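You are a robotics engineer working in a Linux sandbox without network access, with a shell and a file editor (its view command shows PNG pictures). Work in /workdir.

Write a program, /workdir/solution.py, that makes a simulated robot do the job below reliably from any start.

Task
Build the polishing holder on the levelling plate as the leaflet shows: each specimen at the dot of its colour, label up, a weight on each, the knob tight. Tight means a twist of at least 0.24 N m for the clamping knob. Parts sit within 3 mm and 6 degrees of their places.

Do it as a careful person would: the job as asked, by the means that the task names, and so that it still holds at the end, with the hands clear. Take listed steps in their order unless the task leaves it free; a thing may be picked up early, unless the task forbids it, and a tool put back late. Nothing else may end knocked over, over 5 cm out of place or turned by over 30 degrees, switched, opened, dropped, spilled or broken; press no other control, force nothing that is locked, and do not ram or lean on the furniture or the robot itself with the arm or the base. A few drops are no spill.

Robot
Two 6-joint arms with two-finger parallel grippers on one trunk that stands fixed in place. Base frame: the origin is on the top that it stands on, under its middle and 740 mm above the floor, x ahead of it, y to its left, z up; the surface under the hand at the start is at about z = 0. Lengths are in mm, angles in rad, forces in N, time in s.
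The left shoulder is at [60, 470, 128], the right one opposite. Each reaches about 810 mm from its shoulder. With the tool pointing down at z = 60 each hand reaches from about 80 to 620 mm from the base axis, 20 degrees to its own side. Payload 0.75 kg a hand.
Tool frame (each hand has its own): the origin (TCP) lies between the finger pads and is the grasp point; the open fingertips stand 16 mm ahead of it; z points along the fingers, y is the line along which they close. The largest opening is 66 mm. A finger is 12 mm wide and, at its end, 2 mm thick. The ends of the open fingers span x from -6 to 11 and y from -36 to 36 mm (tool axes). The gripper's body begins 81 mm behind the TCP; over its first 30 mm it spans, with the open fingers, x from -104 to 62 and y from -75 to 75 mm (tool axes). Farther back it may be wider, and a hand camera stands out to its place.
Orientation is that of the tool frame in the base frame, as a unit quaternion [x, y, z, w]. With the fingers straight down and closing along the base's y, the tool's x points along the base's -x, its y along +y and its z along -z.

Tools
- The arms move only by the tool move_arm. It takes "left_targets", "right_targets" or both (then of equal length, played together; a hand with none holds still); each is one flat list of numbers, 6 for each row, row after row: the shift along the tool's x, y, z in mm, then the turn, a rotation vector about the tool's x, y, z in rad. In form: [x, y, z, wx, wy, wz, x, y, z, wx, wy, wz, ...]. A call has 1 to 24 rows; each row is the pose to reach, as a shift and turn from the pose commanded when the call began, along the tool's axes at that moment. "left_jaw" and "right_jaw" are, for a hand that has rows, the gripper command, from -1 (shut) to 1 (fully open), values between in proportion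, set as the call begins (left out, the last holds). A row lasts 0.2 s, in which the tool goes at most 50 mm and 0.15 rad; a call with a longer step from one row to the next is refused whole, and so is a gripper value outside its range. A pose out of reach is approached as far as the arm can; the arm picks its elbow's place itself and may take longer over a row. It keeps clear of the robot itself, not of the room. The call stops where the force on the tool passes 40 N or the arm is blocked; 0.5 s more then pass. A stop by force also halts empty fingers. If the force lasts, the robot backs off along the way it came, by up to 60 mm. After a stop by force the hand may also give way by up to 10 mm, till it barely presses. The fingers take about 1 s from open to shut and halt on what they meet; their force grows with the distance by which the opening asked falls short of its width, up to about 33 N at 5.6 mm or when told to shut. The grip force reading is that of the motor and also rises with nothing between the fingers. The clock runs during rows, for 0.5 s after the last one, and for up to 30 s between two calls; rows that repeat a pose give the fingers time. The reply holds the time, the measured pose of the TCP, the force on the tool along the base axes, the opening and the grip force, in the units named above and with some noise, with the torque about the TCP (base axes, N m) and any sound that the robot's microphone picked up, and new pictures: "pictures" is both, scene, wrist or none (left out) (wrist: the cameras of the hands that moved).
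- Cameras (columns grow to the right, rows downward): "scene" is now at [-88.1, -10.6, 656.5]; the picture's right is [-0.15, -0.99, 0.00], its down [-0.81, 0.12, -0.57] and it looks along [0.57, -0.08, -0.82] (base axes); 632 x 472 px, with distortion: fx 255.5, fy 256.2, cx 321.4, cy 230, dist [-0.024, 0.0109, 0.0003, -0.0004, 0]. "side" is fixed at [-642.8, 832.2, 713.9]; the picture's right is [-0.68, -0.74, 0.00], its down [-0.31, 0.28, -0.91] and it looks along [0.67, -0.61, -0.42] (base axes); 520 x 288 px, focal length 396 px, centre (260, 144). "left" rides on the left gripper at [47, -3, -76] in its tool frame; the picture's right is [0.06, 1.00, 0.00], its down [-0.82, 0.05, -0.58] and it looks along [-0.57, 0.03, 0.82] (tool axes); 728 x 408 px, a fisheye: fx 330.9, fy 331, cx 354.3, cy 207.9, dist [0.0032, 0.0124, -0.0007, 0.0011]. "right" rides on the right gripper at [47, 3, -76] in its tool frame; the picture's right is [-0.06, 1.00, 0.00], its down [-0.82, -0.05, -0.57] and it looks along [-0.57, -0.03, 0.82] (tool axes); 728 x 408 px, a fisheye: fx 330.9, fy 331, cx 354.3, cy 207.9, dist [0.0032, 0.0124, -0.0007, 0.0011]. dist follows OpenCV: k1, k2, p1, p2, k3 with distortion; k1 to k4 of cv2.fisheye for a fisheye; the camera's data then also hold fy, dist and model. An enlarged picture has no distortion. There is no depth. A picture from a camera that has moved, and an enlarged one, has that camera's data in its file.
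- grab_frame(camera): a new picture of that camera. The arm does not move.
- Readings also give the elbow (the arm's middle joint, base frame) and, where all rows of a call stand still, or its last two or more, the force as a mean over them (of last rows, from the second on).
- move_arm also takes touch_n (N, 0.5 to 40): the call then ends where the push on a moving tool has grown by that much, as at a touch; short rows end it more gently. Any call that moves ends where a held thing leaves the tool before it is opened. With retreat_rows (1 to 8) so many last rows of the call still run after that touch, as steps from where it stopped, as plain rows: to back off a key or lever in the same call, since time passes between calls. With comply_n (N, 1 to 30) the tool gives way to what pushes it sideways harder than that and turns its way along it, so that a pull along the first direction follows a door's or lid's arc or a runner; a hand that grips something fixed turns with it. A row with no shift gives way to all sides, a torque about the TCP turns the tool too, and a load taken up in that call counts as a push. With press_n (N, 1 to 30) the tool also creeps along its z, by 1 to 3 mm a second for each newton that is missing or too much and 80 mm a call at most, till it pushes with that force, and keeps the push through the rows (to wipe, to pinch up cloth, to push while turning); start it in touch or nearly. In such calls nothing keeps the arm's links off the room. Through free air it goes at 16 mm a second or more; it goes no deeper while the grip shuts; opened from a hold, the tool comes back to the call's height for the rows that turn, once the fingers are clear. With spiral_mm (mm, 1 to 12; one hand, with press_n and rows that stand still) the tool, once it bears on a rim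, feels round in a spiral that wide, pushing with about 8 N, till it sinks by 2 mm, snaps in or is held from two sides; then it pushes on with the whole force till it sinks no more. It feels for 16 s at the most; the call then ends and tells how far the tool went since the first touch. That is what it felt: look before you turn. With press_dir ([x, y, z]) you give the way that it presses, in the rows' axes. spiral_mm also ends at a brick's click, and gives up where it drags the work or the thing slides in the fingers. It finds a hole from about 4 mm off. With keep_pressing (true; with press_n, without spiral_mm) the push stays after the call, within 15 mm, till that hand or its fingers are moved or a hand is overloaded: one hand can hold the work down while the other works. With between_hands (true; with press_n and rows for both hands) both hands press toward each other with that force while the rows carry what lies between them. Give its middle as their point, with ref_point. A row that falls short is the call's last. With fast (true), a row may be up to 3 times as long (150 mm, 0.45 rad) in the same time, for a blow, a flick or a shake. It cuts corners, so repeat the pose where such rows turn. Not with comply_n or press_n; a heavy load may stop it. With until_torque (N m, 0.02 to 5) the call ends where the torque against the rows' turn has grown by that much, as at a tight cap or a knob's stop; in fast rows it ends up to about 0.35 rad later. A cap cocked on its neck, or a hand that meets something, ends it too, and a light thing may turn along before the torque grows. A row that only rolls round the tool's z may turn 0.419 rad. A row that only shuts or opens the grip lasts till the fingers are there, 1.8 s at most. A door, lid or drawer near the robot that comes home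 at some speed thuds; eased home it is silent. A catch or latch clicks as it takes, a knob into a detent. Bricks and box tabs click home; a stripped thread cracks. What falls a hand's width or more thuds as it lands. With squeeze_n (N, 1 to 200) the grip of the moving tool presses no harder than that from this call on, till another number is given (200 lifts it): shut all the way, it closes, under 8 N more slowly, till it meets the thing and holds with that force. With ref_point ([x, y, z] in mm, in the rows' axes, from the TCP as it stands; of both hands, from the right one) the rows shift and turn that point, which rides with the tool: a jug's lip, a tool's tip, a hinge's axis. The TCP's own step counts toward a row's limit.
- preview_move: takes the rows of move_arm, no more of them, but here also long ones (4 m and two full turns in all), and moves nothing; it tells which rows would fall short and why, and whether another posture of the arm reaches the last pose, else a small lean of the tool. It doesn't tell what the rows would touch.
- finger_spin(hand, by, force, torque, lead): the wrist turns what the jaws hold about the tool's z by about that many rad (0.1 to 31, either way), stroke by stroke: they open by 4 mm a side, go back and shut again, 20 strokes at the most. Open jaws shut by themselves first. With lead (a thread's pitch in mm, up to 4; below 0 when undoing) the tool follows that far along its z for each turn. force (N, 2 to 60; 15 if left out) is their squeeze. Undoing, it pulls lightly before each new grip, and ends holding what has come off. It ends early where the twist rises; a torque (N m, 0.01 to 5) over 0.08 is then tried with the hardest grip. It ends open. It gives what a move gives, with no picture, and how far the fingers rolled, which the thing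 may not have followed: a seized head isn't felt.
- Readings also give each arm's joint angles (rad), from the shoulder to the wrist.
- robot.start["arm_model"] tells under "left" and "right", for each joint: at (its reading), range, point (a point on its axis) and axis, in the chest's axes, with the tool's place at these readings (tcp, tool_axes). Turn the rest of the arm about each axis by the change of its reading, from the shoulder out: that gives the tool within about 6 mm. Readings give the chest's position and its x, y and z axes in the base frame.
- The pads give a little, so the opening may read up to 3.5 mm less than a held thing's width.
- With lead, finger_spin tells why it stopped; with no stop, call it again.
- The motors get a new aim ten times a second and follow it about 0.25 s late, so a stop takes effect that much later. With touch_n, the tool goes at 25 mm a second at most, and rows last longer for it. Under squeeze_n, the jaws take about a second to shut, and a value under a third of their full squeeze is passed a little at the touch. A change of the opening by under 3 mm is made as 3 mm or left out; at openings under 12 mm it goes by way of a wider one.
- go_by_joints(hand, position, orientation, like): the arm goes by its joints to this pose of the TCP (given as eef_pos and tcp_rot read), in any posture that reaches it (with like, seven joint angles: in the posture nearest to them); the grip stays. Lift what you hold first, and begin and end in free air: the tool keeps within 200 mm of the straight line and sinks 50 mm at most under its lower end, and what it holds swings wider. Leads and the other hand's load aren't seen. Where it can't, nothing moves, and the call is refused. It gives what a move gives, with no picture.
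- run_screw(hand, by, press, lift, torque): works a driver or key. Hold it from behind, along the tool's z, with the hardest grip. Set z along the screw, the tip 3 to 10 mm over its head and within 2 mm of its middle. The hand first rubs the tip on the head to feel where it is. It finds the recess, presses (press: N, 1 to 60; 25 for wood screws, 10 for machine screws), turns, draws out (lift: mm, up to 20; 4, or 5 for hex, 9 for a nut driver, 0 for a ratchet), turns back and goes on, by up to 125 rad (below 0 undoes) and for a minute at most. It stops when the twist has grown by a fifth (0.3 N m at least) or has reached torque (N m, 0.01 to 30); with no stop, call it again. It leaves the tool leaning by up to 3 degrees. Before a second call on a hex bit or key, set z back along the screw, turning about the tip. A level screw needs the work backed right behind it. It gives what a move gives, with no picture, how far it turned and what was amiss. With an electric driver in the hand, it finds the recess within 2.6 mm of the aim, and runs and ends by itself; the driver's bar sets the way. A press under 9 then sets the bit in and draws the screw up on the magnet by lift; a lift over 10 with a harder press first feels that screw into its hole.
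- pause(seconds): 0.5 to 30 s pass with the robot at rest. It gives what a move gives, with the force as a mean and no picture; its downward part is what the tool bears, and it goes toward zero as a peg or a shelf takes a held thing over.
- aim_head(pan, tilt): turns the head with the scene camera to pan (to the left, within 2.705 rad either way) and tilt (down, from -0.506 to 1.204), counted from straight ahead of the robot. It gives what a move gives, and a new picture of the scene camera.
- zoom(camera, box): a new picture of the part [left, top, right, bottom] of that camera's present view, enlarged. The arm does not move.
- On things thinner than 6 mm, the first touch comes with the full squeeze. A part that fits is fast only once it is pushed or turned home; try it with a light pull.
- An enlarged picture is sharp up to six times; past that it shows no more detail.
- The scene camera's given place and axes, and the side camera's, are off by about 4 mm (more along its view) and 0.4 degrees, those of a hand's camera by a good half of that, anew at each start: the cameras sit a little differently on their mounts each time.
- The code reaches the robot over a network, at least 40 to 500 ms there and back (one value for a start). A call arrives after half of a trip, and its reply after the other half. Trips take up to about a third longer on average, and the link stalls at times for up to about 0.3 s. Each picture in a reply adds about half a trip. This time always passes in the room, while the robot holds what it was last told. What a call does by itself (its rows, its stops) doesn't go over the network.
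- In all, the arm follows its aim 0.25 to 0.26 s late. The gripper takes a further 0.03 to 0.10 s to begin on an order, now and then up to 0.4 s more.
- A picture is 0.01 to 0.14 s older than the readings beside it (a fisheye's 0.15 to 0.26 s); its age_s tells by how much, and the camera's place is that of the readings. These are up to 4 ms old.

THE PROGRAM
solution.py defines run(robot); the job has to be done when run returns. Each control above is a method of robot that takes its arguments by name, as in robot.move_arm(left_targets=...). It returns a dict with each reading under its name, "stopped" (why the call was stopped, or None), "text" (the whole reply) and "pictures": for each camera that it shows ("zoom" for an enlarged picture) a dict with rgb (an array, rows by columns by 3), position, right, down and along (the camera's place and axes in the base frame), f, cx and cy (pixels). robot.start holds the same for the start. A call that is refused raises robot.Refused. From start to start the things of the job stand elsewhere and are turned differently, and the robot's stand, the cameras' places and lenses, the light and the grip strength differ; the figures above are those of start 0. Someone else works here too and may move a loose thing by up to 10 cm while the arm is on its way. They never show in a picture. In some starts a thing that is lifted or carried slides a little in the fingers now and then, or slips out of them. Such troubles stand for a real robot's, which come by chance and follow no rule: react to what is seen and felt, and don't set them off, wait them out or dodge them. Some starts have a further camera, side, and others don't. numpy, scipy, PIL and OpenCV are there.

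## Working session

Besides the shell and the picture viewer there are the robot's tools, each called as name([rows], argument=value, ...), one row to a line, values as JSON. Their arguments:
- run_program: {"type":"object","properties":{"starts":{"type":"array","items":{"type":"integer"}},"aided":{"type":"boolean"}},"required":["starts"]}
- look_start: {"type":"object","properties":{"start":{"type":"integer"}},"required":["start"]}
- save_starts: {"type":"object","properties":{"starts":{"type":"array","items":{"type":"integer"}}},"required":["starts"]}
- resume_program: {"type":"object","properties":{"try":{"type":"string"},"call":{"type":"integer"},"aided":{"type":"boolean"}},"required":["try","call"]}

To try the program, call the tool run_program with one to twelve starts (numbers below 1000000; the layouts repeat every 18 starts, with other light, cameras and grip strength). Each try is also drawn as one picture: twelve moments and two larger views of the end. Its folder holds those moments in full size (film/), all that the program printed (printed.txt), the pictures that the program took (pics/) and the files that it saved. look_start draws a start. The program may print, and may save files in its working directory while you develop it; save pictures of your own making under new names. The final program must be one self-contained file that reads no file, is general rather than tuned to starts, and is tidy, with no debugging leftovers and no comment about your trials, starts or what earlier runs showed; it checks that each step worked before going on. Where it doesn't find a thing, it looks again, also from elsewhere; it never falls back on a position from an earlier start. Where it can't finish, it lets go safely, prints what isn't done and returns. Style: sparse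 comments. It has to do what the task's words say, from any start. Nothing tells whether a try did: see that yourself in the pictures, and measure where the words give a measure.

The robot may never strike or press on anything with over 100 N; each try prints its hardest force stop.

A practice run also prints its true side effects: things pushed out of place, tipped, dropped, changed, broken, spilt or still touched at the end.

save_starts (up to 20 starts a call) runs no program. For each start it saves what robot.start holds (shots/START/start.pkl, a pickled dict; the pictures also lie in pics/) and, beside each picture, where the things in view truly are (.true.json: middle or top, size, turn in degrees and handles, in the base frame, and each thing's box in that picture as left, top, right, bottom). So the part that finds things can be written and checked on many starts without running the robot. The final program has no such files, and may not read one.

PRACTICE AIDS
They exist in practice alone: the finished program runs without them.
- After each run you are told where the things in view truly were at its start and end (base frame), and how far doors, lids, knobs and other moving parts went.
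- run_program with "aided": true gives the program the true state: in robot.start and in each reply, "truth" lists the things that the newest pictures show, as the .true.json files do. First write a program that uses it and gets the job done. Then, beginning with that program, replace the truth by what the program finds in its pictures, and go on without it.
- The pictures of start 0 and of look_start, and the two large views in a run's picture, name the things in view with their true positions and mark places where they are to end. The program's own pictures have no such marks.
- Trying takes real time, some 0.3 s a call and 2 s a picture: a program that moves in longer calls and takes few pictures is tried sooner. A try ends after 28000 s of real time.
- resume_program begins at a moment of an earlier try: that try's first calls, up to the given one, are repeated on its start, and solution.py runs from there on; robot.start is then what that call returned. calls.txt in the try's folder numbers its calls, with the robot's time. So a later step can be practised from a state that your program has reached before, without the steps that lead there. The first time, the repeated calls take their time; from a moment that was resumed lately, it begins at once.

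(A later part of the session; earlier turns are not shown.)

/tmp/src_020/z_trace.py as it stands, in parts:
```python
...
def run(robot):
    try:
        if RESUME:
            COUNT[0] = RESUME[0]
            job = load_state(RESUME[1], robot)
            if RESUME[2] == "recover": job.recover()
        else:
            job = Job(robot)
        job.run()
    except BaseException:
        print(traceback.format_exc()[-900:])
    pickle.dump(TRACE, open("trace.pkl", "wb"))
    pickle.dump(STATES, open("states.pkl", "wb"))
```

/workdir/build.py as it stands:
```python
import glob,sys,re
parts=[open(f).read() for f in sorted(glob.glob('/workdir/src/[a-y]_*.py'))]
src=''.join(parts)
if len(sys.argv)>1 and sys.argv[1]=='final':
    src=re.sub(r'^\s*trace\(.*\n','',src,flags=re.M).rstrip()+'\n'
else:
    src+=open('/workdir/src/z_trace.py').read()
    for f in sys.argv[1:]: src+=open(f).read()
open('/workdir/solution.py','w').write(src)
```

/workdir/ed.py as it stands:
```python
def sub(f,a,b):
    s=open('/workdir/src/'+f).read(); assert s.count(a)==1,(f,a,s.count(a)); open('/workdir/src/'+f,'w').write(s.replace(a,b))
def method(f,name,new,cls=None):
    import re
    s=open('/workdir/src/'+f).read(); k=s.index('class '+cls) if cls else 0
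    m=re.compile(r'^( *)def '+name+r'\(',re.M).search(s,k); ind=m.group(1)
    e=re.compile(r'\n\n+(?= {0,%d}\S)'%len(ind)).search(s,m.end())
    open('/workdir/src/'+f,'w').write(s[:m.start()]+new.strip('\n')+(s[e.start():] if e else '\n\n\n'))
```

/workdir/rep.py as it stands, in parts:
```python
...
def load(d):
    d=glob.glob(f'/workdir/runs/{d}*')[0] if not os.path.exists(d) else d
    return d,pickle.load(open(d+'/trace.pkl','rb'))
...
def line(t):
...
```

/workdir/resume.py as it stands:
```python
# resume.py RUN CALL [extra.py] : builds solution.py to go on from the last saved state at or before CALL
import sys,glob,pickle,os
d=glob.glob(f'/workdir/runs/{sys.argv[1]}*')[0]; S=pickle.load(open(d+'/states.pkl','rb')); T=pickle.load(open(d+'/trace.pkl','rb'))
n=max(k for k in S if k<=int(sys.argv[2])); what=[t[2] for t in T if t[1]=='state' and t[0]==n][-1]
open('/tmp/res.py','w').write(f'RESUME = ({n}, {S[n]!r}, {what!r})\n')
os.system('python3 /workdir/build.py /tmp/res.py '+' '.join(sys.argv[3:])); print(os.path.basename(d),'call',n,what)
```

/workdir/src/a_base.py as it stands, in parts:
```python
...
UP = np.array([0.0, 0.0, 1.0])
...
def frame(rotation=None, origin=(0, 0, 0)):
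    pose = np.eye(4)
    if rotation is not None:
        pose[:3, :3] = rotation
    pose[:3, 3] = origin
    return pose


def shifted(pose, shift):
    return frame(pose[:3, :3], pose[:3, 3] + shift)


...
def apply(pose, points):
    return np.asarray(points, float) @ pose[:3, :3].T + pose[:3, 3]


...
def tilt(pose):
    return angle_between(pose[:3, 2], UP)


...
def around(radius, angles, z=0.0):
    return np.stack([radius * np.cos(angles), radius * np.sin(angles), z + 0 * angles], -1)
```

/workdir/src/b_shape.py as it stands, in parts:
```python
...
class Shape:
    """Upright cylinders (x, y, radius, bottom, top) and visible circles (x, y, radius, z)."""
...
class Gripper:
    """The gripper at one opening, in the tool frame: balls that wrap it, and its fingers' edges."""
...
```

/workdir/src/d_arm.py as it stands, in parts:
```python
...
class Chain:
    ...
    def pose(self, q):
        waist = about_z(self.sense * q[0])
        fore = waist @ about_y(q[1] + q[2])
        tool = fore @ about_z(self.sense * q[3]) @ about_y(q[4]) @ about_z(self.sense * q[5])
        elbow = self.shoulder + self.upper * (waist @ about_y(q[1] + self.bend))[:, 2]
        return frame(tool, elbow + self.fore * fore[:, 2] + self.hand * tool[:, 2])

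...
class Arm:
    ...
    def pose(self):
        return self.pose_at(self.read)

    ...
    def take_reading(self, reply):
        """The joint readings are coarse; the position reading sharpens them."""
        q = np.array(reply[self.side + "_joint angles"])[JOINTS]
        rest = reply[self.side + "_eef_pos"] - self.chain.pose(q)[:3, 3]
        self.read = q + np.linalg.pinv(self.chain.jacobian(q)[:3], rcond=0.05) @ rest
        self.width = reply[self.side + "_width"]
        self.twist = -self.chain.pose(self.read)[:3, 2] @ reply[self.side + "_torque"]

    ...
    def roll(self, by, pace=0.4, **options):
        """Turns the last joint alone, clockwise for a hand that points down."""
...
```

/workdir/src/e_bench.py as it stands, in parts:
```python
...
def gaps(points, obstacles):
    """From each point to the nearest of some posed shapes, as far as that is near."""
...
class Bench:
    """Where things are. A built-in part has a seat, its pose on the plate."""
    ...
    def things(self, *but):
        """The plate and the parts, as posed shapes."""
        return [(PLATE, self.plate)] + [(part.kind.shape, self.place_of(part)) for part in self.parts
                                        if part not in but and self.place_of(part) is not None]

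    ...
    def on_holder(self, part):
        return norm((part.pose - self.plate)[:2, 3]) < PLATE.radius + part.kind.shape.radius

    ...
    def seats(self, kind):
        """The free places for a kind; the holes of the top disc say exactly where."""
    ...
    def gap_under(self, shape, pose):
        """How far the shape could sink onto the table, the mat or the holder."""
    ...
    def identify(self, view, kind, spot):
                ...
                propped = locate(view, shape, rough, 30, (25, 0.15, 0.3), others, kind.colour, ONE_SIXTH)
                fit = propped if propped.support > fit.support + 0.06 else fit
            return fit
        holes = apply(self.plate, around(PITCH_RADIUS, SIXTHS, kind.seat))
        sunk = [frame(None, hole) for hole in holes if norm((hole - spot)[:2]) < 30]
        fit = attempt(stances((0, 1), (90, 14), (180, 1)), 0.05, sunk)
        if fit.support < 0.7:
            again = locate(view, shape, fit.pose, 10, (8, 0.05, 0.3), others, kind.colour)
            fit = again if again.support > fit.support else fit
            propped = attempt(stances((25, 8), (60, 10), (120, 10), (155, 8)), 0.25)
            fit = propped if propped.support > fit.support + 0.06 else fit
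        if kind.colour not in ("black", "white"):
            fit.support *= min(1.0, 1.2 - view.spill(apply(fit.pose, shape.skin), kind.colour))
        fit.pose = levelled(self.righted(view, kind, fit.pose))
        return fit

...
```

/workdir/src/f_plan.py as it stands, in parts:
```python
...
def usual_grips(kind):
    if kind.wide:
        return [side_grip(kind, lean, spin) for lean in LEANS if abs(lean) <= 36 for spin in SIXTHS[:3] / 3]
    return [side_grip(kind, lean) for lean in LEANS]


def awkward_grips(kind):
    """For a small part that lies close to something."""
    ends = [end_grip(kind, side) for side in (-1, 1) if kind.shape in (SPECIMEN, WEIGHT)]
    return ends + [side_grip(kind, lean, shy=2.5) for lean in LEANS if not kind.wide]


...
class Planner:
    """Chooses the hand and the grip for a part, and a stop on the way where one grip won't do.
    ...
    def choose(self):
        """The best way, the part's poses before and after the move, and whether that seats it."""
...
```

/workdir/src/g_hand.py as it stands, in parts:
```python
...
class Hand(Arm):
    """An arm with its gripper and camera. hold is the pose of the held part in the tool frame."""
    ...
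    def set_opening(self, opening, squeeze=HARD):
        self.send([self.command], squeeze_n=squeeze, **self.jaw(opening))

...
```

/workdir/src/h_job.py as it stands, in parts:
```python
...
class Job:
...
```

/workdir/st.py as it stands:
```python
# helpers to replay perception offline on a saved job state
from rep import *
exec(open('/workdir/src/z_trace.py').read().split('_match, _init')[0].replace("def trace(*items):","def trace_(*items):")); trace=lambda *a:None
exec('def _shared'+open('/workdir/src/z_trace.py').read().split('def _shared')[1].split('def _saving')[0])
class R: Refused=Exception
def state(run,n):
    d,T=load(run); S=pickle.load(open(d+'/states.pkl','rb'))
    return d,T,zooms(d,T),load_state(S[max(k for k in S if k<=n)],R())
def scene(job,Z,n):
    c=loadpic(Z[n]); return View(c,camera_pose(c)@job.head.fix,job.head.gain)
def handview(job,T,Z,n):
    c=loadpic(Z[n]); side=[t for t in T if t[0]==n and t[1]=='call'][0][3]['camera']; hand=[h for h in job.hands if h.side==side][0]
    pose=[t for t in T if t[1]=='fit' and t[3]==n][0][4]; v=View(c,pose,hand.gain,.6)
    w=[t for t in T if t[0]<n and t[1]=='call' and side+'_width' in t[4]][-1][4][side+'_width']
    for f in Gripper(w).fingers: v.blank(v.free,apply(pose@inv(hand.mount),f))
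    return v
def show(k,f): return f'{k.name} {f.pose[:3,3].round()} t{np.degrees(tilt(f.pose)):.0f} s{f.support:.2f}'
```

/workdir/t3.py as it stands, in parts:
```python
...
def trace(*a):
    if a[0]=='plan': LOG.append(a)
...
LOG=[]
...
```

```bash
cd /workdir && export OMP_NUM_THREADS=1; python3 - <<'E'
import pickle,glob,numpy as np
for d in glob.glob('/workdir/runs/02[34]*'):
    T=pickle.load(open(d+'/trace.pkl','rb'))
    for i,t in enumerate(T):
        if t[1]=='travel' and t[3]<-.9: print(d[-14:],t,[u[2:5] for u in T[:i] if u[1]=='plan'][-1], [u[0] for u in T[:i] if u[1]=='trouble'])
E
python3 rep.py 024_start118 trouble; python3 rep.py 024_start118 340 400 plan trouble @identify survey | cut -c1-150 | grep -v "fit identify #3[5-9]" | head -20; python3 resume.py 024_start114 199
```

```text
ns/023_start48 (159, 'travel', 'right', np.float64(-1.9228277378583982), 310) ('blue specimen', 'right', '12/0.0') []
s/024_start101 (235, 'travel', 'left', np.float64(-33.18888710974029), 310) ('spacer ring', 'left', '0/0.0') [42]
s/024_start123 (89, 'travel', 'right', np.float64(-0.9363155106256542), 310) ('black specimen', 'right', '12/0.0') []
342 TROUBLE Failed('no way to take the load weight')
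342 fit identify #342 WEIGHT [ 281.6 -297.6   18.3] t90.0 s0.51
342 fit identify #342 WEIGHT [ 283.1 -296.     6.8] t88.8 s0.57
342 fit identify #342 WEIGHT [ 275.3 -310.3   29.1] t25.0 s0.29
342 TROUBLE Failed('no way to take the load weight')
348 fit identify #348 WEIGHT [ 295.9 -399.1   29.4] t0.6 s0.54
348 fit identify #348 WEIGHT [ 296.1 -399.3   29.1] t0.7 s0.54
348 fit identify #348 WEIGHT [ 300.5 -402.5   29. ] t19.9 s0.37
348 fit identify #348 WEIGHT [ 322.8 -346.4   29.1] t0.3 s0.60
348 fit identify #348 WEIGHT [ 323.  -346.6   28.7] t0.5 s0.59
348 fit identify #348 WEIGHT [ 335.8 -356.2   30.9] t159.5 s0.37
348 fit identify #348 WEIGHT [ 280.4 -298.8   19.7] t89.6 s0.44
348 fit identify #348 WEIGHT [ 280.4 -298.7   19.7] t89.4 s0.44
348 fit identify #348 WEIGHT [ 275.4 -292.2   30.2] t118.7 s0.47
349 fit identify #349 WEIGHT [ 291.  -304.5   19. ] t90.1 s0.40
349 fit identify #349 WEIGHT [ 291.2 -304.5   19.1] t90.2 s0.43
349 fit identify #349 WEIGHT [ 288.3 -296.8   33.9] t155.7 s0.64
353 survey loa[410, -218, 0] loa[423, -410, 0] loa[382, -345, 1] loa[322, -345, 0] loa[295, -398, 1] loa[280, -299, 89]
353 PLAN load weight right lean 0/0.0 cost 0.0/0.0 final True
355 PLAN load weight right lean 0/0.0 cost 0.0/0.0 final True
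375 PLAN load weight right lean 0/0.0 cost 0.0/0.0 final True
024_start114 call 199 recover
```

```bash
cd /workdir && export OMP_NUM_THREADS=1; python3 - <<'E'
from ed import *
sub('e_bench.py','''            fit = again if again.support > fit.support else fit
''','''            if again.support > fit.support and abs(self.gap_under(shape, again.pose)) < 7:
                fit = again
''')
E
cat > x3.py <<'E'

_advance = Job.advance
def _only(self, part):
    _advance(self, part)
    if part.seat is not None: raise SystemExit
Job.advance = _only
E
sed -i 's/print(traceback.format_exc()\[-900:\])/print(traceback.format_exc()[-900:] if not RESUME else traceback.format_exc()[-200:])/' src/z_trace.py; python3 resume.py 024_start114 199 x3.py
```

```text
024_start114 call 199 recover
```

resume_program(try="024_start114", call=199)

```text
start 114: the program ran to its end; ended at 361 s after 41 calls; force stops 0; side effects: none; picture: runs/026_start114/film.png
truly, at the start (base frame, mm): specimen disc middle [253.0, 195.0, 20.0], turned -90.0 degrees; guide disc middle [461.0, 348.0, 19.0], turned -49.0 degrees; spacer ring middle [52.0, 158.0, 6.0], turned -97.0 degrees; green specimen middle [226.0, -288.0, 20.0], turned -32.0 degrees; load weight middle [316.0, -134.0, 31.0], turned 65.0 degrees; black specimen middle [111.0, -38.0, 12.0], turned -43.0 degrees; load weight middle [320.0, -240.0, 32.0], turned -90.0 degrees; yellow specimen middle [178.0, -350.0, 20.0], turned -118.0 degrees; load weight middle [340.0, -371.0, 31.0], turned 98.0 degrees; red specimen middle [276.0, -360.0, 20.0], turned -56.0 degrees; load weight middle [458.0, -164.0, 31.0], turned -53.0 degrees; blue specimen middle [122.0, -286.0, 12.0], turned -102.0 degrees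; load weight middle [437.0, -277.0, 31.0], turned -161.0 degrees; white specimen middle [266.0, -172.0, 20.0], turned 86.0 degrees; load weight middle [407.0, -342.0, 31.0], turned 70.0 degrees; clamping knob middle [244.0, 334.0, 17.0], turned 66.0 degrees
truly, at the end (base frame, mm): specimen disc middle [270.0, -10.0, 32.0], turned -90.0 degrees; guide disc middle [461.0, 348.0, 19.0], turned -49.0 degrees; spacer ring middle [271.0, -10.0, 50.0], turned -54.0 degrees; green specimen middle [270.0, -66.0, 32.0], turned -16.0 degrees; load weight middle [316.0, -134.0, 31.0], turned 65.0 degrees; black specimen middle [318.0, -38.0, 32.0], turned -57.0 degrees; load weight middle [320.0, -240.0, 32.0], turned -90.0 degrees; yellow specimen middle [318.0, 18.0, 32.0], turned -26.0 degrees; load weight middle [340.0, -371.0, 31.0], turned 98.0 degrees; red specimen middle [270.0, 45.0, 32.0], turned -163.0 degrees; load weight middle [458.0, -164.0, 31.0], turned -53.0 degrees; blue specimen middle [221.0, 18.0, 32.0], turned -148.0 degrees; load weight middle [437.0, -277.0, 31.0], turned -161.0 degrees; white specimen middle [222.0, -39.0, 32.0], turned 108.0 degrees; load weight middle [407.0, -342.0, 31.0], turned 70.0 degrees; clamping knob middle [244.0, 334.0, 17.0], turned 66.0 degrees
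nce(self.last_part)
    ~~~~~~~~~~~~^^^^^^^^^^^^^^^^
  File "solution.py", line 1966, in _only
    if part.seat is not None: raise SystemExit
                              ^^^^^^^^^^^^^^^^
SystemExit
```

```bash
cd /workdir && cat t3.py
```

```text
# offline planner check with true poses
from dev import *
import time
def trace(*a):
    if a[0]=='plan': LOG.append(a)
import dev; dev.trace=trace
LOG=[]
class R: pass
def one(n):
    r=R(); r.start=pickle.load(open(f'shots/{n}/start.pkl','rb')); link=Link(r); hands=[Arm(link,s) for s in('left','right')]
    b=Bench(); T=truth(n); py={0:-110,1:-110,10:-110,3:-60,7:40,8:40}.get(n,-10)
    b.plate=frame(about_z(np.pi/6),(270,py,20)); b.mat=Block(320,760,16),frame(None,(320,py,0))
    b.racks=[(RACK,frame(None,(x,py-230,19))) for x in(320,380)]
    b.leaflet=[(Block(30,456,700),frame(about_y(.47),(518,py-20,0))@frame(None,(15,0,0)))]
    b.dots=dict(zip(DOT_COLOURS,np.radians([-120,-60,0,60,120,180])))
    rng=np.random.default_rng(n); out=[]; t0=time.time()
    for p in b.parts:
        t=[t for t in T if t['name']==p.kind.name]
        if not t: out.append('absent '+p.kind.name); p.pose=frame(None,(650,-500,12)); p.skip=1; continue
        t=t[0]; T.remove(t); az=rng.uniform(0,6.28) if t['tilt']>45 else np.arctan2((t['centre'][1]-py)*(abs(t['centre'][1]-py)>355),(t['centre'][0]-320)*(abs(t['centre'][0]-320)>135))
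        p.pose=frame(about_z(az)@about_y(np.radians(t['tilt'])),t['centre'])
    for p in b.parts:
        line=''
        for hop in range(3):
            if hasattr(p,'skip'): p.seat=inv(b.plate)@b.seats(p.kind)[0]; break
            try:
                pl=Planner(b,p,hands,usual_grips(p.kind),awkward_grips(p.kind)); way,_,pose,done=pl.choose()
            except Failed as e:
                line+=f' FAIL at {p.pose[:3,3].round()} tilt {np.degrees(tilt(p.pose)):.0f} goal {len(pl.goal)}'; p.seat=inv(b.plate)@b.seats(p.kind)[0]; break
            l=LOG[-1]; line+=f' {l[2][0]}{l[3]}:{l[5]:.1f}+{l[4]-l[5]:.1f}'
            if l[5]>3: line+=f'@{p.pose[:2,3].round()}t{np.degrees(tilt(p.pose)):.0f}'
            if done: p.seat=inv(b.plate)@pose; break
            p.pose=levelled(pose)
        out.append(p.kind.name.split()[0][:3]+line)
    return f'{n} {time.time()-t0:.0f}s '+' | '.join(out)
if __name__=='__main__':
    from multiprocessing import Pool
    with Pool(2) as P: print('\n'.join(P.map(one,[int(a) for a in sys.argv[1:]] or range(18),1)))
```

```bash
cd /workdir && export OMP_NUM_THREADS=1; python3 - <<'E'
s=open('t3.py').read()
a=s.index("    for p in b.parts:\n        line=''"); b=s.index("if __name__")
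s=s[:a]+'''    N=0
    for p in b.parts:
        home=p.pose
        for k in range(4*(not hasattr(p,'skip'))):
            for _ in range(50):
                q=shifted(frame(None,home[:3,3]) if tilt(home)<.8 else home,around(rng.uniform(50,100),np.array(rng.uniform(0,6.28))))
                q=shifted(q,-UP*b.gap_under(p.kind.shape,q)); pts=apply(q,p.kind.shape.skin)
                real=[(Shape([(0,0,50,0,45)]),frame())]+[(Shape([(0,0,112,0,20)]),frame(None,(60,y,0))) for y in(470,-470)]
                if gaps(pts,real+b.racks+b.leaflet+b.things(p)).min()>8 and q[0,3]>-65 and q[2,3]<35 and not b.on_holder(type('P',(),dict(pose=q,kind=p.kind))): break
            else: continue
            p.pose=q; N+=1
            try:
                Planner(b,p,hands,usual_grips(p.kind),awkward_grips(p.kind)).choose(); l=LOG[-1]
                if l[5]>4: out.append(f'{p.kind.name[:3]}{q[:2,3].round().astype(int)}t{np.degrees(tilt(q)):.0f} {l[2][0]}{l[3]}:{l[5]:.0f}')
            except Failed: out.append(f'FAIL {p.kind.name[:3]}{q[:2,3].round().astype(int)}t{np.degrees(tilt(q)):.0f}')
        p.seat=inv(b.plate)@b.seats(p.kind)[0]
    return f'{n} ({N}) '+' | '.join(out)
'''+s[b:]
open('t4.py','w').write(s)
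E
time python3 t4.py
```

```text
0 (64) 
1 (64) 
2 (64) 
3 (64) 
4 (64) 
5 (64) 
6 (64) 
7 (64) 
8 (64) 
9 (64) 
10 (64) 
11 (64) 
12 (64) loa[ 444 -185]t90 r52/0.0:5 | loa[ 424 -156]t90 l36/0.0:4
13 (64) loa[ 586 -266]t90 r70/0.0:4
14 (64) 
15 (64) loa[472 -39]t90 r52/0.0:6
16 (64) 
17 (64) 
real	3m1.164s
user	5m52.186s
sys	0m0.127s
```

```bash
cd /workdir && export OMP_NUM_THREADS=1; python3 rep.py 024_start127 trouble; cat > k8.py <<'E'
from st import *
d,T,Z,job=state('024_start127',150); h=job.hands[1]; R0=Bench.ROBOT
for t in T:
    if t[1]=='plan' and 'blue' in t[2]: print(t[0],line(t))
    if t[1]=='call' and t[2]=='move_arm' and 'right_targets' in t[3] and (146<=t[0]<=153 or 180<t[0]<194):
        r=t[4]; h.take_reading(r); p=h.chain.pose(h.read); g=Gripper(h.width)
        pts=apply(p,g.points); gp=gaps(pts,R0)-g.margins; k=gp.argmin()
        if gp[k]<40: print(t[0],h.read,p[:3,3].round(),'x',p[:3,0],'z',p[:3,2],'gap %.0f'%gp[k],g.points[k],[l[60:150] for l in r['text'].split('\n') if 'out of reach' in l])
E
python3 k8.py
```

```text
151 TROUBLE Failed('the right arm stopped: out of reach')
146 PLAN blue specimen right lean 24/0.0 cost 1.0/0.3 final True
147 [ 0.99 -0.39  2.43 -0.07  1.33  0.53] [ 162. -342.   99.] x [-0.88 -0.45  0.16] z [-0.06 -0.23 -0.97] gap 29 [ 48.   0. -82.] []
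148 PLAN blue specimen right lean 12/0.0 cost 0.4/0.2 final True
149 [ 0.79 -0.35  2.57  0.05  1.12  0.42] [ 162. -355.   54.] x [-0.93 -0.32  0.19] z [-0.17 -0.1  -0.98] gap 14 [ 48.   0. -82.] []
151 [ 0.8  -0.3   2.62  0.06  1.02  0.43] [ 158. -356.   33.] x [-0.93 -0.32  0.19] z [-0.17 -0.1  -0.98] gap 12 [ 48.   0. -82.] ["ow 6 (row 6: the arm would meet the robot's body; short by 5.0 mm and 0.0 rad)"]
152 [ 0.8  -0.48  2.47  0.05  1.34  0.45] [ 159. -354.  103.] x [-0.93 -0.32  0.19] z [-0.17 -0.1  -0.98] gap 17 [ 31.  -50.1 -52. ] []
184 [ 0.67 -0.21  2.31 -0.12  1.49 -1.37] [ 206. -385.  103.] x [ 0.51 -0.84  0.19] z [-0.26 -0.36 -0.89] gap 34 [ -0.5   55.95 -30.  ] []
185 PLAN blue specimen right lean 24/0.0 cost 1.3/0.6 final True
186 [ 1.14 -0.33  2.42 -0.16  1.35  0.44] [ 155. -334.   94.] x [-0.73 -0.66  0.2 ] z [ 0.02 -0.32 -0.95] gap 29 [ 48.   0. -82.] []
187 PLAN blue specimen right lean 24/0.0 cost 1.5/0.8 final True
188 [ 1.13 -0.29  2.54 -0.19  1.16  0.43] [ 157. -347.   54.] x [-0.7  -0.69  0.19] z [ 0.05 -0.31 -0.95] gap 14 [ 48.   0. -82.] []
190 [ 1.12 -0.26  2.6  -0.2   1.07  0.44] [ 156. -354.   35.] x [-0.7  -0.69  0.19] z [ 0.05 -0.31 -0.95] gap 8 [ 48.   0. -82.] []
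191 [ 1.12 -0.26  2.6  -0.2   1.07  0.44] [ 156. -354.   35.] x [-0.7  -0.69  0.19] z [ 0.05 -0.31 -0.95] gap 8 [ 48.   0. -82.] []
192 [ 1.12 -0.39  2.51 -0.19  1.29  0.4 ] [ 156. -354.   82.] x [-0.7  -0.69  0.19] z [ 0.05 -0.31 -0.95] gap 8 [ 48.   0. -82.] []
```

```bash
cd /workdir && export OMP_NUM_THREADS=1; cat > x4.py <<'E'

def _pull(self):
    self.set_opening(0)
    for X in (0.15, 0.25, 0.35, 0.45):
        for k in range(4):
            q0 = self.rolled
            if not self.roll(0.22, 0.01, until_torque=X): break
        q1 = self.rolled; log = []
        for k in range(12):
            self.roll(0.01); log.append(f"{self.twist:.2f}@{1000 * (self.rolled - q1):.0f}")
            if self.rolled > q1 + 0.012: break
        print(X, "stop at %.3f after %.3f" % (q1, q1 - q0), self.width, *log)
        self.roll(-self.twist / 8)
    raise SystemExit
Hand.pull_tight = _pull
E
python3 resume.py 024_start121 281 x4.py
```

```text
024_start121 call 281 step
```

resume_program(try="024_start121", call=281)

```text
start 121: the program ran to its end; ended at 764 s after 158 calls; force stops 0; side effects: ph knob is still touched; picture: runs/027_start121/film.png
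truly, at the start (base frame, mm): specimen disc middle [253.0, 195.0, 20.0], turned -90.0 degrees; guide disc middle [470.0, 328.0, 19.0], turned -82.0 degrees; spacer ring middle [94.0, 192.0, 6.0], turned -91.0 degrees; green specimen middle [258.0, -240.0, 20.0], turned -90.0 degrees; load weight middle [320.0, -170.0, 32.0], turned -90.0 degrees; black specimen middle [41.0, -115.0, 12.0], turned -70.0 degrees; load weight middle [320.0, -240.0, 32.0], turned -90.0 degrees; yellow specimen middle [236.0, -361.0, 20.0], turned 169.0 degrees; load weight middle [314.0, -352.0, 31.0], turned -178.0 degrees; red specimen middle [258.0, -310.0, 20.0], turned -90.0 degrees; load weight middle [371.0, -85.0, 31.0], turned 173.0 degrees; blue specimen middle [48.0, -309.0, 12.0], turned 94.0 degrees; load weight middle [380.0, -240.0, 32.0], turned -90.0 degrees; white specimen middle [258.0, -170.0, 20.0], turned -90.0 degrees; load weight middle [512.0, -314.0, 12.0], turned -46.0 degrees; clamping knob middle [325.0, 382.0, 13.0], turned -126.0 degrees
truly, at the end (base frame, mm): specimen disc middle [265.0, -14.0, 32.0], turned -97.0 degrees; guide disc middle [265.0, -13.0, 67.0], turned -153.0 degrees; spacer ring middle [265.0, -13.0, 50.0], turned -72.0 degrees; green specimen middle [258.0, -70.0, 32.0], turned -71.0 degrees; load weight middle [320.0, -170.0, 32.0], turned -90.0 degrees; black specimen middle [310.0, -48.0, 32.0], turned -49.0 degrees; load weight middle [320.0, -240.0, 32.0], turned -90.0 degrees; yellow specimen middle [317.0, 8.0, 32.0], turned -77.0 degrees; load weight middle [314.0, -352.0, 31.0], turned -178.0 degrees; red specimen middle [272.0, 42.0, 32.0], turned 159.0 degrees; load weight middle [371.0, -85.0, 31.0], turned 173.0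 degrees; blue specimen middle [220.0, 21.0, 32.0], turned 41.0 degrees; load weight middle [380.0, -240.0, 32.0], turned -90.0 degrees; white specimen middle [214.0, -36.0, 32.0], turned -77.0 degrees; load weight middle [512.0, -314.0, 12.0], turned -46.0 degrees; clamping knob middle [265.0, -13.0, 87.0], turned -35.0 degrees
Trouble: the right arm stopped: stopped in row 24 (right hand): the held thing left the tool; the commanded pose is now the measured one
Trouble: the right arm stopped: stopped in row 13 (right hand): the held thing left the tool; the commanded pose is now the measured one
Trouble: the right arm stopped: stopped in row 24 (right hand): the held thing left the tool; the commanded pose is now the measured one
0.15 stop at -2.595 after 0.002 31.5 0.09@0 0.16@0 0.24@1 0.34@3 0.35@7 0.39@17
0.25 stop at -2.576 after 0.000 31.5 0.09@0 0.16@0 0.21@2 0.32@3 0.33@5 0.41@9 0.40@23
0.35 stop at -2.548 after 0.004 31.5 0.05@0 0.15@0 0.21@2 0.27@3 0.39@7 0.46@9 0.50@17
0.45 stop at -2.499 after 0.032 31.5 -0.04@0 0.10@0 0.23@0 0.28@1 0.39@3 0.46@5 0.52@8 0.53@12 0.51@22
1854, in step
    hand.tighten()
    ~~~~~~~~~~~~^^
  File "solution.py", line 1613, in tighten
    tight = self.pull_tight()
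  File "solution.py", line 1975, in _pull
    raise SystemExit
SystemExit
```

```bash
cd /workdir; cat src/g_hand.py
```

```text
# ---------------------------------------------------------------- head and hands

STROKE = 2.6
TIGHT = 0.33
LIGHT, HARD = 4, 200


def box_around(point, half):
    return np.asarray(point) + Block(*2 * np.array(half)).skin


def eased(path, effort):
    """Resamples a path, one step for each unit of effort, with a gentle start and end."""
    along = np.r_[0, np.cumsum(np.asarray(effort) + 1e-6)]
    count = int(along[-1] + 2.5)
    speed = np.minimum(np.minimum(np.arange(count) + 0.7, count - np.arange(count) - 0.5), 2.5)
    marks = along[-1] * np.cumsum(speed) / speed.sum()
    return np.array([np.interp(marks, along, column) for column in np.transpose(path)]).T


class Head:
    """The scene camera; fix sets its mount right."""

    def __init__(self, link):
        self.link, self.fix, self.gain = link, np.eye(4), 1.0
        self.angles = self.picture = None

    def aim(self, pan, down):
        if self.angles != (pan, down):
            self.picture = self.link.call("aim_head", pan=pan, tilt=down)["pictures"]["scene"]
            self.angles = pan, down

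    def look(self, points):
        """An enlarged view of the points, without what the arms hide."""
        whole = View(self.picture, camera_pose(self.picture) @ self.fix)
        pixels, size = whole.project(points), np.array([whole.width, whole.height])
        corner = np.clip(pixels.min(0), 0, size - 40)
        box = [int(v) for v in (*corner, *np.clip(pixels.max(0), corner + 39, size))]
        picture = self.link.call("zoom", camera="scene", box=box)["pictures"]["zoom"]
        view = View(picture, camera_pose(picture) @ self.fix, self.gain)
        for arm in self.link.arms:
            gripper = Gripper(arm.width)
            view.cover(apply(arm.pose, gripper.points), np.maximum(gripper.margins, 6))
            view.cover(arm.chain.links(arm.read)[4:], [35] * 12)
            if arm.part and arm.pose[2, 3] > 250:
                view.cover([(arm.pose @ arm.hold)[:3, 3]], [arm.part.kind.shape.size + 8])
        return view


class Hand(Arm):
    """An arm with its gripper and camera. hold is the pose of the held part in the tool frame."""

    def __init__(self, link, side, bench, head):
        super().__init__(link, side)
        self.bench, self.head, self.gain = bench, head, 1.0
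        self.part = self.grip = self.hold = self.taken_from = None
        self.spread, self.idling = OPENING, [0.06]
        self.home = frame(DOWN, self.chain.shoulder + (240, 0, 170))

    def has_lost_part(self):
        return self.part is not None and self.width < self.grip.width - 8

    def play(self, rows, **options):
        done = super().play(rows, **options)
        if self.has_lost_part():
            raise Failed(f"the {self.part.kind.name} has slipped from the fingers")
        return done

    def jaw(self, opening):
        self.spread = opening or self.spread
        return {self.side + "_jaw": float(np.clip(2 * opening / OPENING - 1, -1, 1))}

    def set_opening(self, opening, squeeze=HARD):
        self.send([self.command], squeeze_n=squeeze, **self.jaw(opening))

    def glide(self, *poses, pace=18.0, **options):
        """Goes along straight lines, at so many millimetres a row."""
        path, effort = [self.read], []
        for start, end in zip((self.pose,) + poses, poses):
            step = difference(end, start)
            path += [self.joints(advanced(start, step * k / 6)) for k in range(1, 7)]
            effort += [max(norm(step[:3]) / pace, norm(step[3:]) / 0.1) / 6] * 6
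        self.follow(eased(path, effort), **options)

    def settle(self, tool):
        """Goes to a pose for a grip, and corrects till it is there."""
        for _ in range(4):
            if (abs(local_to(tool, self.pose[:3, 3])) < (1.8, 1.2, 1.6)).all():
                break
            self.glide(tool, pace=9)

    def raised(self, pose, height, span):
        """Joint angles above a pose, drawn in to the span, and as far as the arm's reach demands."""
        pose = shifted(pose, UP * max(height - pose[2, 3], 0))
        inward = (self.chain.shoulder - pose[:3, 3]) * (1, 1, 0)
        options = [self.joints(shifted(pose, unit(inward) * step))
                   for step in max(norm(inward) - span, 0) + np.arange(0, 200, 10)]
        q = next((q for q in options if q[2] - self.chain.bend > 0.4), options[-1])
        return np.clip(q, *(self.chain.limits + (0.05, -0.05)).T)

    def room_along(self, tools):
        """By how much a path passes things, less a margin that shrinks toward its ends."""
        gripper = Gripper(max(self.width, 44))
        points, margins = gripper.points, gripper.margins
        if self.part:
            points = np.vstack([points, apply(self.hold, self.part.kind.shape.skin)])
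            margins = np.pad(margins, (0, len(points) - len(margins)))
        obstacles = self.bench.obstacles(self.part)
        room = np.array([(gaps(apply(tool, points), obstacles) - margins).min() for tool in tools])
        spots = np.array([tool[:3, 3] for tool in tools])
        ends = [room[end] + 0.25 * norm(spots - spots[end], axis=1) for end in (0, -1)]
        return (room - np.minimum(np.minimum(*ends) - 4, 28)).min()

    def travel(self, pose, **options):
        """Goes by the joints to a pose, rising and drawing in as far as it takes to pass things."""
        with suppress(Failed):
            self.restate()
        best = None
        for span, height in product((np.inf, 320), (0, 130, 160, 200, 250, 310)):
            stops = self.read, *(self.raised(end, height, span) for end in (self.pose, pose)), self.joints(pose)
            path = np.vstack([np.linspace(a, b, 8) for a, b in zip(stops, stops[1:])])
            tools = [self.pose_at(q) for q in path]
            room = self.room_along(tools) if self.bench.mat else 0.0
            if best is None or room > best[0] + 2:
                best = room, path, tools
            if room >= 0:
                break
        path, tools = best[1:]
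        trace("travel", self.side, best[0], height)
        steps = [difference(b, a) for a, b in zip(tools, tools[1:])]
        self.follow(eased(path, [max(norm(s[:3]) / 36, norm(s[3:]) / 0.125) for s in steps]), **options)

    def park(self):
        if norm(difference(self.pose, self.home)[:3]) > 45:
            self.travel(self.home)

    def vantage(self, point, distance, roll=0.0):
        """A pose from which the camera looks at a point, or None if there is none."""
        x, y, _ = point - self.chain.shoulder
        for lean in (0.15, 0.35, 0.0, 0.55, -0.2, -0.45):
            tool = frame(about_z(np.arctan2(y, x)) @ about_y(-lean) @ DOWN @ about_z(roll))
            tool = shifted(tool, point - apply(tool @ self.mount, UP * distance))
            out = norm((tool[:3, 3] - self.chain.shoulder)[:2])
            if (out > 150 and self.chain.room(self.joints(tool)) > 0.25
                    and Planner.crowding(OPENING, tool, self.bench.obstacles()) == 0):
                return tool
        return None

    def snap(self):
        picture = self.link.call("zoom", camera=self.side, box=[150, 0, 558, 408])["pictures"]["zoom"]
        return View(picture, self.pose @ self.mount, self.gain, 0.6)

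    def look(self, view=None):
        """The camera's view, without the fingers."""
        view = view or self.snap()
        view.place(self.pose @ self.mount)
        for finger in Gripper(self.width).fingers:
            view.blank(view.free, apply(self.pose, finger))
        return view

    def calibrate(self):
        """Learns where the camera sits from the fingertips, and where the hand is from the plate."""
        shifts, plate = [], self.bench.plate
        nominal = self.mount
        for roll, opening, distance in ((0.0, 30, 250), (0.9, 50, 230), (-0.9, 40, 220), (0.0, 34, 200)):
            pose = self.vantage(plate[:3, 3], distance, roll)
            if pose is None:
                continue
            self.travel(pose, **self.jaw(opening))
            view = self.snap()
            fit = locate(view, Gripper(self.width), self.pose, 5, (4, 0.002, 0.002))
            if fit.support > 0.5:
                shifts.append((inv(fit.pose) @ view.pose - nominal)[:3, 3])
                self.mount = shifted(nominal, np.mean(shifts, 0))
            view = self.look(view)
            fit = locate(view, PLATE, plate, 45, (25, 0.15, 0.15), spins=(-0.1, -0.05, 0, 0.05, 0.1))
            if fit.support > 0.45:
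                self.correct(plate @ inv(fit.pose) @ self.pose)
                self.gain = mat_gain(view, fit.pose)
        if not shifts or np.isscalar(self.gain):
            raise Failed(f"the {self.side} camera does not find its fingers and the plate")

    def find(self, part):
        """Takes a close look at a part and at what is around it."""
        bench, view, kind = self.bench, self.look(), part.kind
        fits = [bench.identify(view, kind, apply(part.pose, kind.shape.bulk))]
        if fits[0].support < 0.55:
            fits.append(locate(view, kind.shape, part.pose, 20, (12, 0.15, 0.3), bench.fixed(), kind.colour,
                               ONE_SIXTH if kind.wide else (0.0,)))
            fits += [fit for seen, fit in bench.detect(view, kind.colour)
                     if seen is kind and bench.vacant(fit.pose, part)]
        fit = max(fits, key=lambda fit: fit.support)
        if fit.support < 0.35:
            bench.mirages.append(part.pose)
            raise Failed(f"the {kind.name} is not where it was")
        gap = bench.gap_under(kind.shape, fit.pose)
        gap *= 0.7 * (abs(gap) < 9)
        self.error[8] -= gap
        view.place(self.pose @ self.mount)
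        shift = fit.pose[:3, 3] - UP * gap - part.pose[:3, 3]
        part.pose = shifted(fit.pose, -UP * gap)
        for other in bench.loose():
            if other is not part and other.pose is not None and norm((other.pose - part.pose)[:3, 3]) < 110:
                shape, guess = other.kind.shape, shifted(other.pose, shift * (norm(shift) < 8))
                fit = locate(view, shape, guess, 8, (4, 0.05, 0.1), bench.racks, other.kind.colour)
                if fit.support > 0.5 and view.share(apply(fit.pose, shape.skin)) > 0.7:
                    other.pose = fit.pose

    def take(self, part, pose, grip):
        """Grips the part, which lies at that pose, and lifts it."""
        kind, bench = part.kind, self.bench
        self.glide(backed(pose @ grip.pose, 24))
        others = bench.racks + bench.things(part)
        fit = locate(self.look(), kind.shape, pose, 8, (5, 0.05, 0.05), others, kind.colour)
        if fit.support < SEEN:
            raise Failed(f"the {kind.name} has moved")
        part.pose, tool = fit.pose, fit.pose @ grip.pose
        loose, snug = (Planner.crowding(grip.width + spare, tool, bench.obstacles(part))
                       for spare in (LOOSE, SNUG))
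        if loose > snug + 1:
            self.set_opening(grip.width + SNUG)
        self.glide(backed(tool, 16), backed(tool, 1), pace=6)
        self.settle(tool)
        trace("take", kind.name, tool, self.pose)
        self.hold = inv(self.pose) @ part.pose
        self.set_opening(0)
        if not -6 < self.width - grip.width < 2.5:
            raise Failed(f"the fingers missed the {kind.name}")
        self.part, self.grip, self.taken_from = part, grip, part.pose
        self.drag.forget()
        self.glide(shifted(tool, UP * 48), pace=9)

    def measure_hold(self, view):
        kind, pose = self.part.kind, self.pose @ self.hold
        fit = locate(view, kind.shape, pose, 5, (3, 0.1, 0.1))
        if fit.support < 0.5:
            pivots = [self.pose @ frame(about_y(angle), UP * 10) @ frame(None, UP * -10) @ self.hold
                      for angle in np.linspace(-0.6, 0.6, 9)]
            guesses = [shifted(pivot, UP * -drop) for pivot in pivots for drop in (0, 4, 8)]
            wider = match(view, kind.shape, guesses, 10, (5, 0.15, 0.15))
            fit = wider if wider.support > fit.support + 0.05 else fit
        if fit.support < SEEN:
            raise Failed(f"the {kind.name} is not seen in the fingers")
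        self.hold = inv(self.pose) @ fit.pose

    def sight(self):
        """Measures where the hand and what it holds are, against the top of the stack."""
        view, held, slack = self.look(), [], (8, 0.04, 0.04)
        if self.part:
            self.measure_hold(view)
            held = [(self.part.kind.shape, self.pose @ self.hold)]
        if self.part and self.part.kind.wide:
            shape, pose = held[0]
            from_above = self.head.look(box_around(pose[:3, 3], (100, 100, 15)))
            fit = locate(from_above, shape, pose, 14, slack)
            true_pose = fit.pose @ inv(self.hold)
        else:
            marks, others = self.bench.landmarks()
            pose = marks[0][1]
            fit = locate(view, Group(marks), pose, 14, slack, others + held, spins=(-0.04, 0, 0.04))
            true_pose = pose @ inv(fit.pose) @ self.pose
        if fit.support < SEEN:
            raise Failed("the holder is not where it was")
        trace("sight", difference(true_pose, self.pose), fit.support, self.hold)
        self.correct(true_pose)
        view.place(self.pose @ self.mount)
        return view

    def tool_for(self, goal, height):
        return shifted(goal, UP * height) @ inv(self.hold)

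    def miss(self, goal):
        """How far the foot of the held part is from its place at the goal."""
        foot = UP * self.part.kind.shape.solids[:, 3].min()
        return apply(self.pose @ self.hold, foot) - apply(goal, foot)

    def line_up(self, goal):
        """Brings the held part to just above what it goes into."""
        kind = self.part.kind
        height = kind.entry + 6
        over = max(self.miss(goal)[2], height)
        self.glide(self.tool_for(goal, over), self.tool_for(goal, height), pace=9)
        self.sight()
        tool = self.tool_for(goal, 0)
        if (self.chain.room(self.joints(tool)) < 0
                or Planner.crowding(kind.width + SNUG, tool, self.bench.obstacles(self.part)) == np.inf):
            raise Failed(f"the {kind.name} has slid too far in the fingers")
        for _ in range(7):
            askew = norm(difference(self.pose @ self.hold, goal)[3:])
            if norm(self.miss(goal)[:2]) < 0.55 and askew < 0.015:
                break
            self.follow([self.joints(self.tool_for(goal, height))])
        trace("lined", self.miss(goal), askew)

    def lower(self, goal, entry):
        """Lowers the held part to its goal, slowly past the entry; false if it stays up on something."""
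        aim, lag = entry + 1, 0.0
        while aim > -2 and lag < 5.5:
            slow = lag > 2.5 or aim > entry - 9
            aim = max(aim - (4 if slow else 16), -2)
            self.glide(self.tool_for(goal, aim), pace=1 if slow else 4, free=False)
            lag = self.miss(goal)[2] - aim
            trace("lower", aim, self.miss(goal))
        return self.miss(goal)[2] < 3

    def let_go(self, rise):
        """Opens the fingers a little and draws them straight up."""
        self.set_opening(self.grip.width + SNUG)
        self.part = None
        self.drag.forget()
        self.glide(shifted(self.pose, UP * rise), pace=10)

    def set_down(self, pose):
        part = self.part
        self.travel(self.tool_for(pose, 40))
        with suppress(Failed):
            self.measure_hold(self.look())
        self.glide(self.tool_for(pose, 12), pace=9)
        self.lower(shifted(pose, UP * -2), 0)
        part.pose = levelled(pose) if not part.kind.wide else pose
        self.let_go(45)

    def build_in(self, goal):
        part, kind = self.part, self.part.kind
        self.travel(self.tool_for(goal, kind.hover))
        self.sight()
        for offset in ((0, 0, 0), (0, 0, 0), *around(1.3, SIXTHS[[0, 3, 1, 4, 2, 5]])):
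            self.line_up(shifted(goal, offset))
            if self.lower(shifted(goal, offset), kind.entry):
                break
        else:
            raise Failed(f"the {kind.name} does not go in")
        self.let_go(max(kind.hover, 45))
        part.pose = goal

    def run_down(self):
        """One stroke on the knob, with a grip too light to drag the loose plate along."""
        self.set_opening(0, LIGHT)
        if self.roll(STROKE - self.rolled, 0.16, until_torque=0.15):
            self.idling.append(self.twist)

    def pull_tight(self):
        """Turns the knob with a hard grip, as far as the wrist goes; true once it is tight."""
        self.set_opening(0)
        for _ in range(6):
            for _ in range(9):
                self.roll(0.04)
                trace("twist", self.twist, np.median(self.idling), self.rolled)
                if self.twist > np.median(self.idling) + TIGHT:
                    return True
            if self.rolled > STROKE - 0.5 or self.roll(STROKE - 0.4 - self.rolled, 0.12, until_torque=0.12):
                return False
        raise Failed("the clamping knob turns unevenly")

    def tighten(self):
        """Turns the knob stroke by stroke, and looks at its height after each."""
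        bench, knob, held = self.bench, self.bench.knob, side_grip(CLAMPING_KNOB).pose
        opening, height, tight = CLAMPING_KNOB.width + LOOSE, np.inf, False

        def tool():
            place = bench.place_of(knob)
            return spun(place, heading(self.pose @ inv(held)) - heading(place)) @ held

        self.travel(backed(tool(), 30), **self.jaw(opening))
        for _ in range(20):
            if not tight:
                self.roll(-STROKE - self.rolled)
            fit = locate(self.sight(), KNOB, bench.place_of(knob), 6, (4, 0.05, 0.05), bench.things(knob))
            before, (*off, height) = height, local_to(bench.plate, fit.pose[:3, 3])
            trace("knob", np.r_[off, height - KNOB_HOME], fit.support, self.twist)
            if fit.support < SEEN or norm(off) > 3.5:
                raise Failed("the clamping knob is not on its stud")
            knob.seat = frame(None, UP * max(height, KNOB_HOME))
            if tight:
                break
            self.settle(tool())
            if height < before - 0.5:
                self.run_down()
            else:
                tight = self.pull_tight()
            self.set_opening(opening)
        self.glide(shifted(self.pose, UP * 45), pace=10)
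        if not tight or height > KNOB_HOME + 2.5:
            raise Failed("the clamping knob does not come down tight")
        bench.tight, knob.seat = True, frame(None, UP * KNOB_HOME)
```

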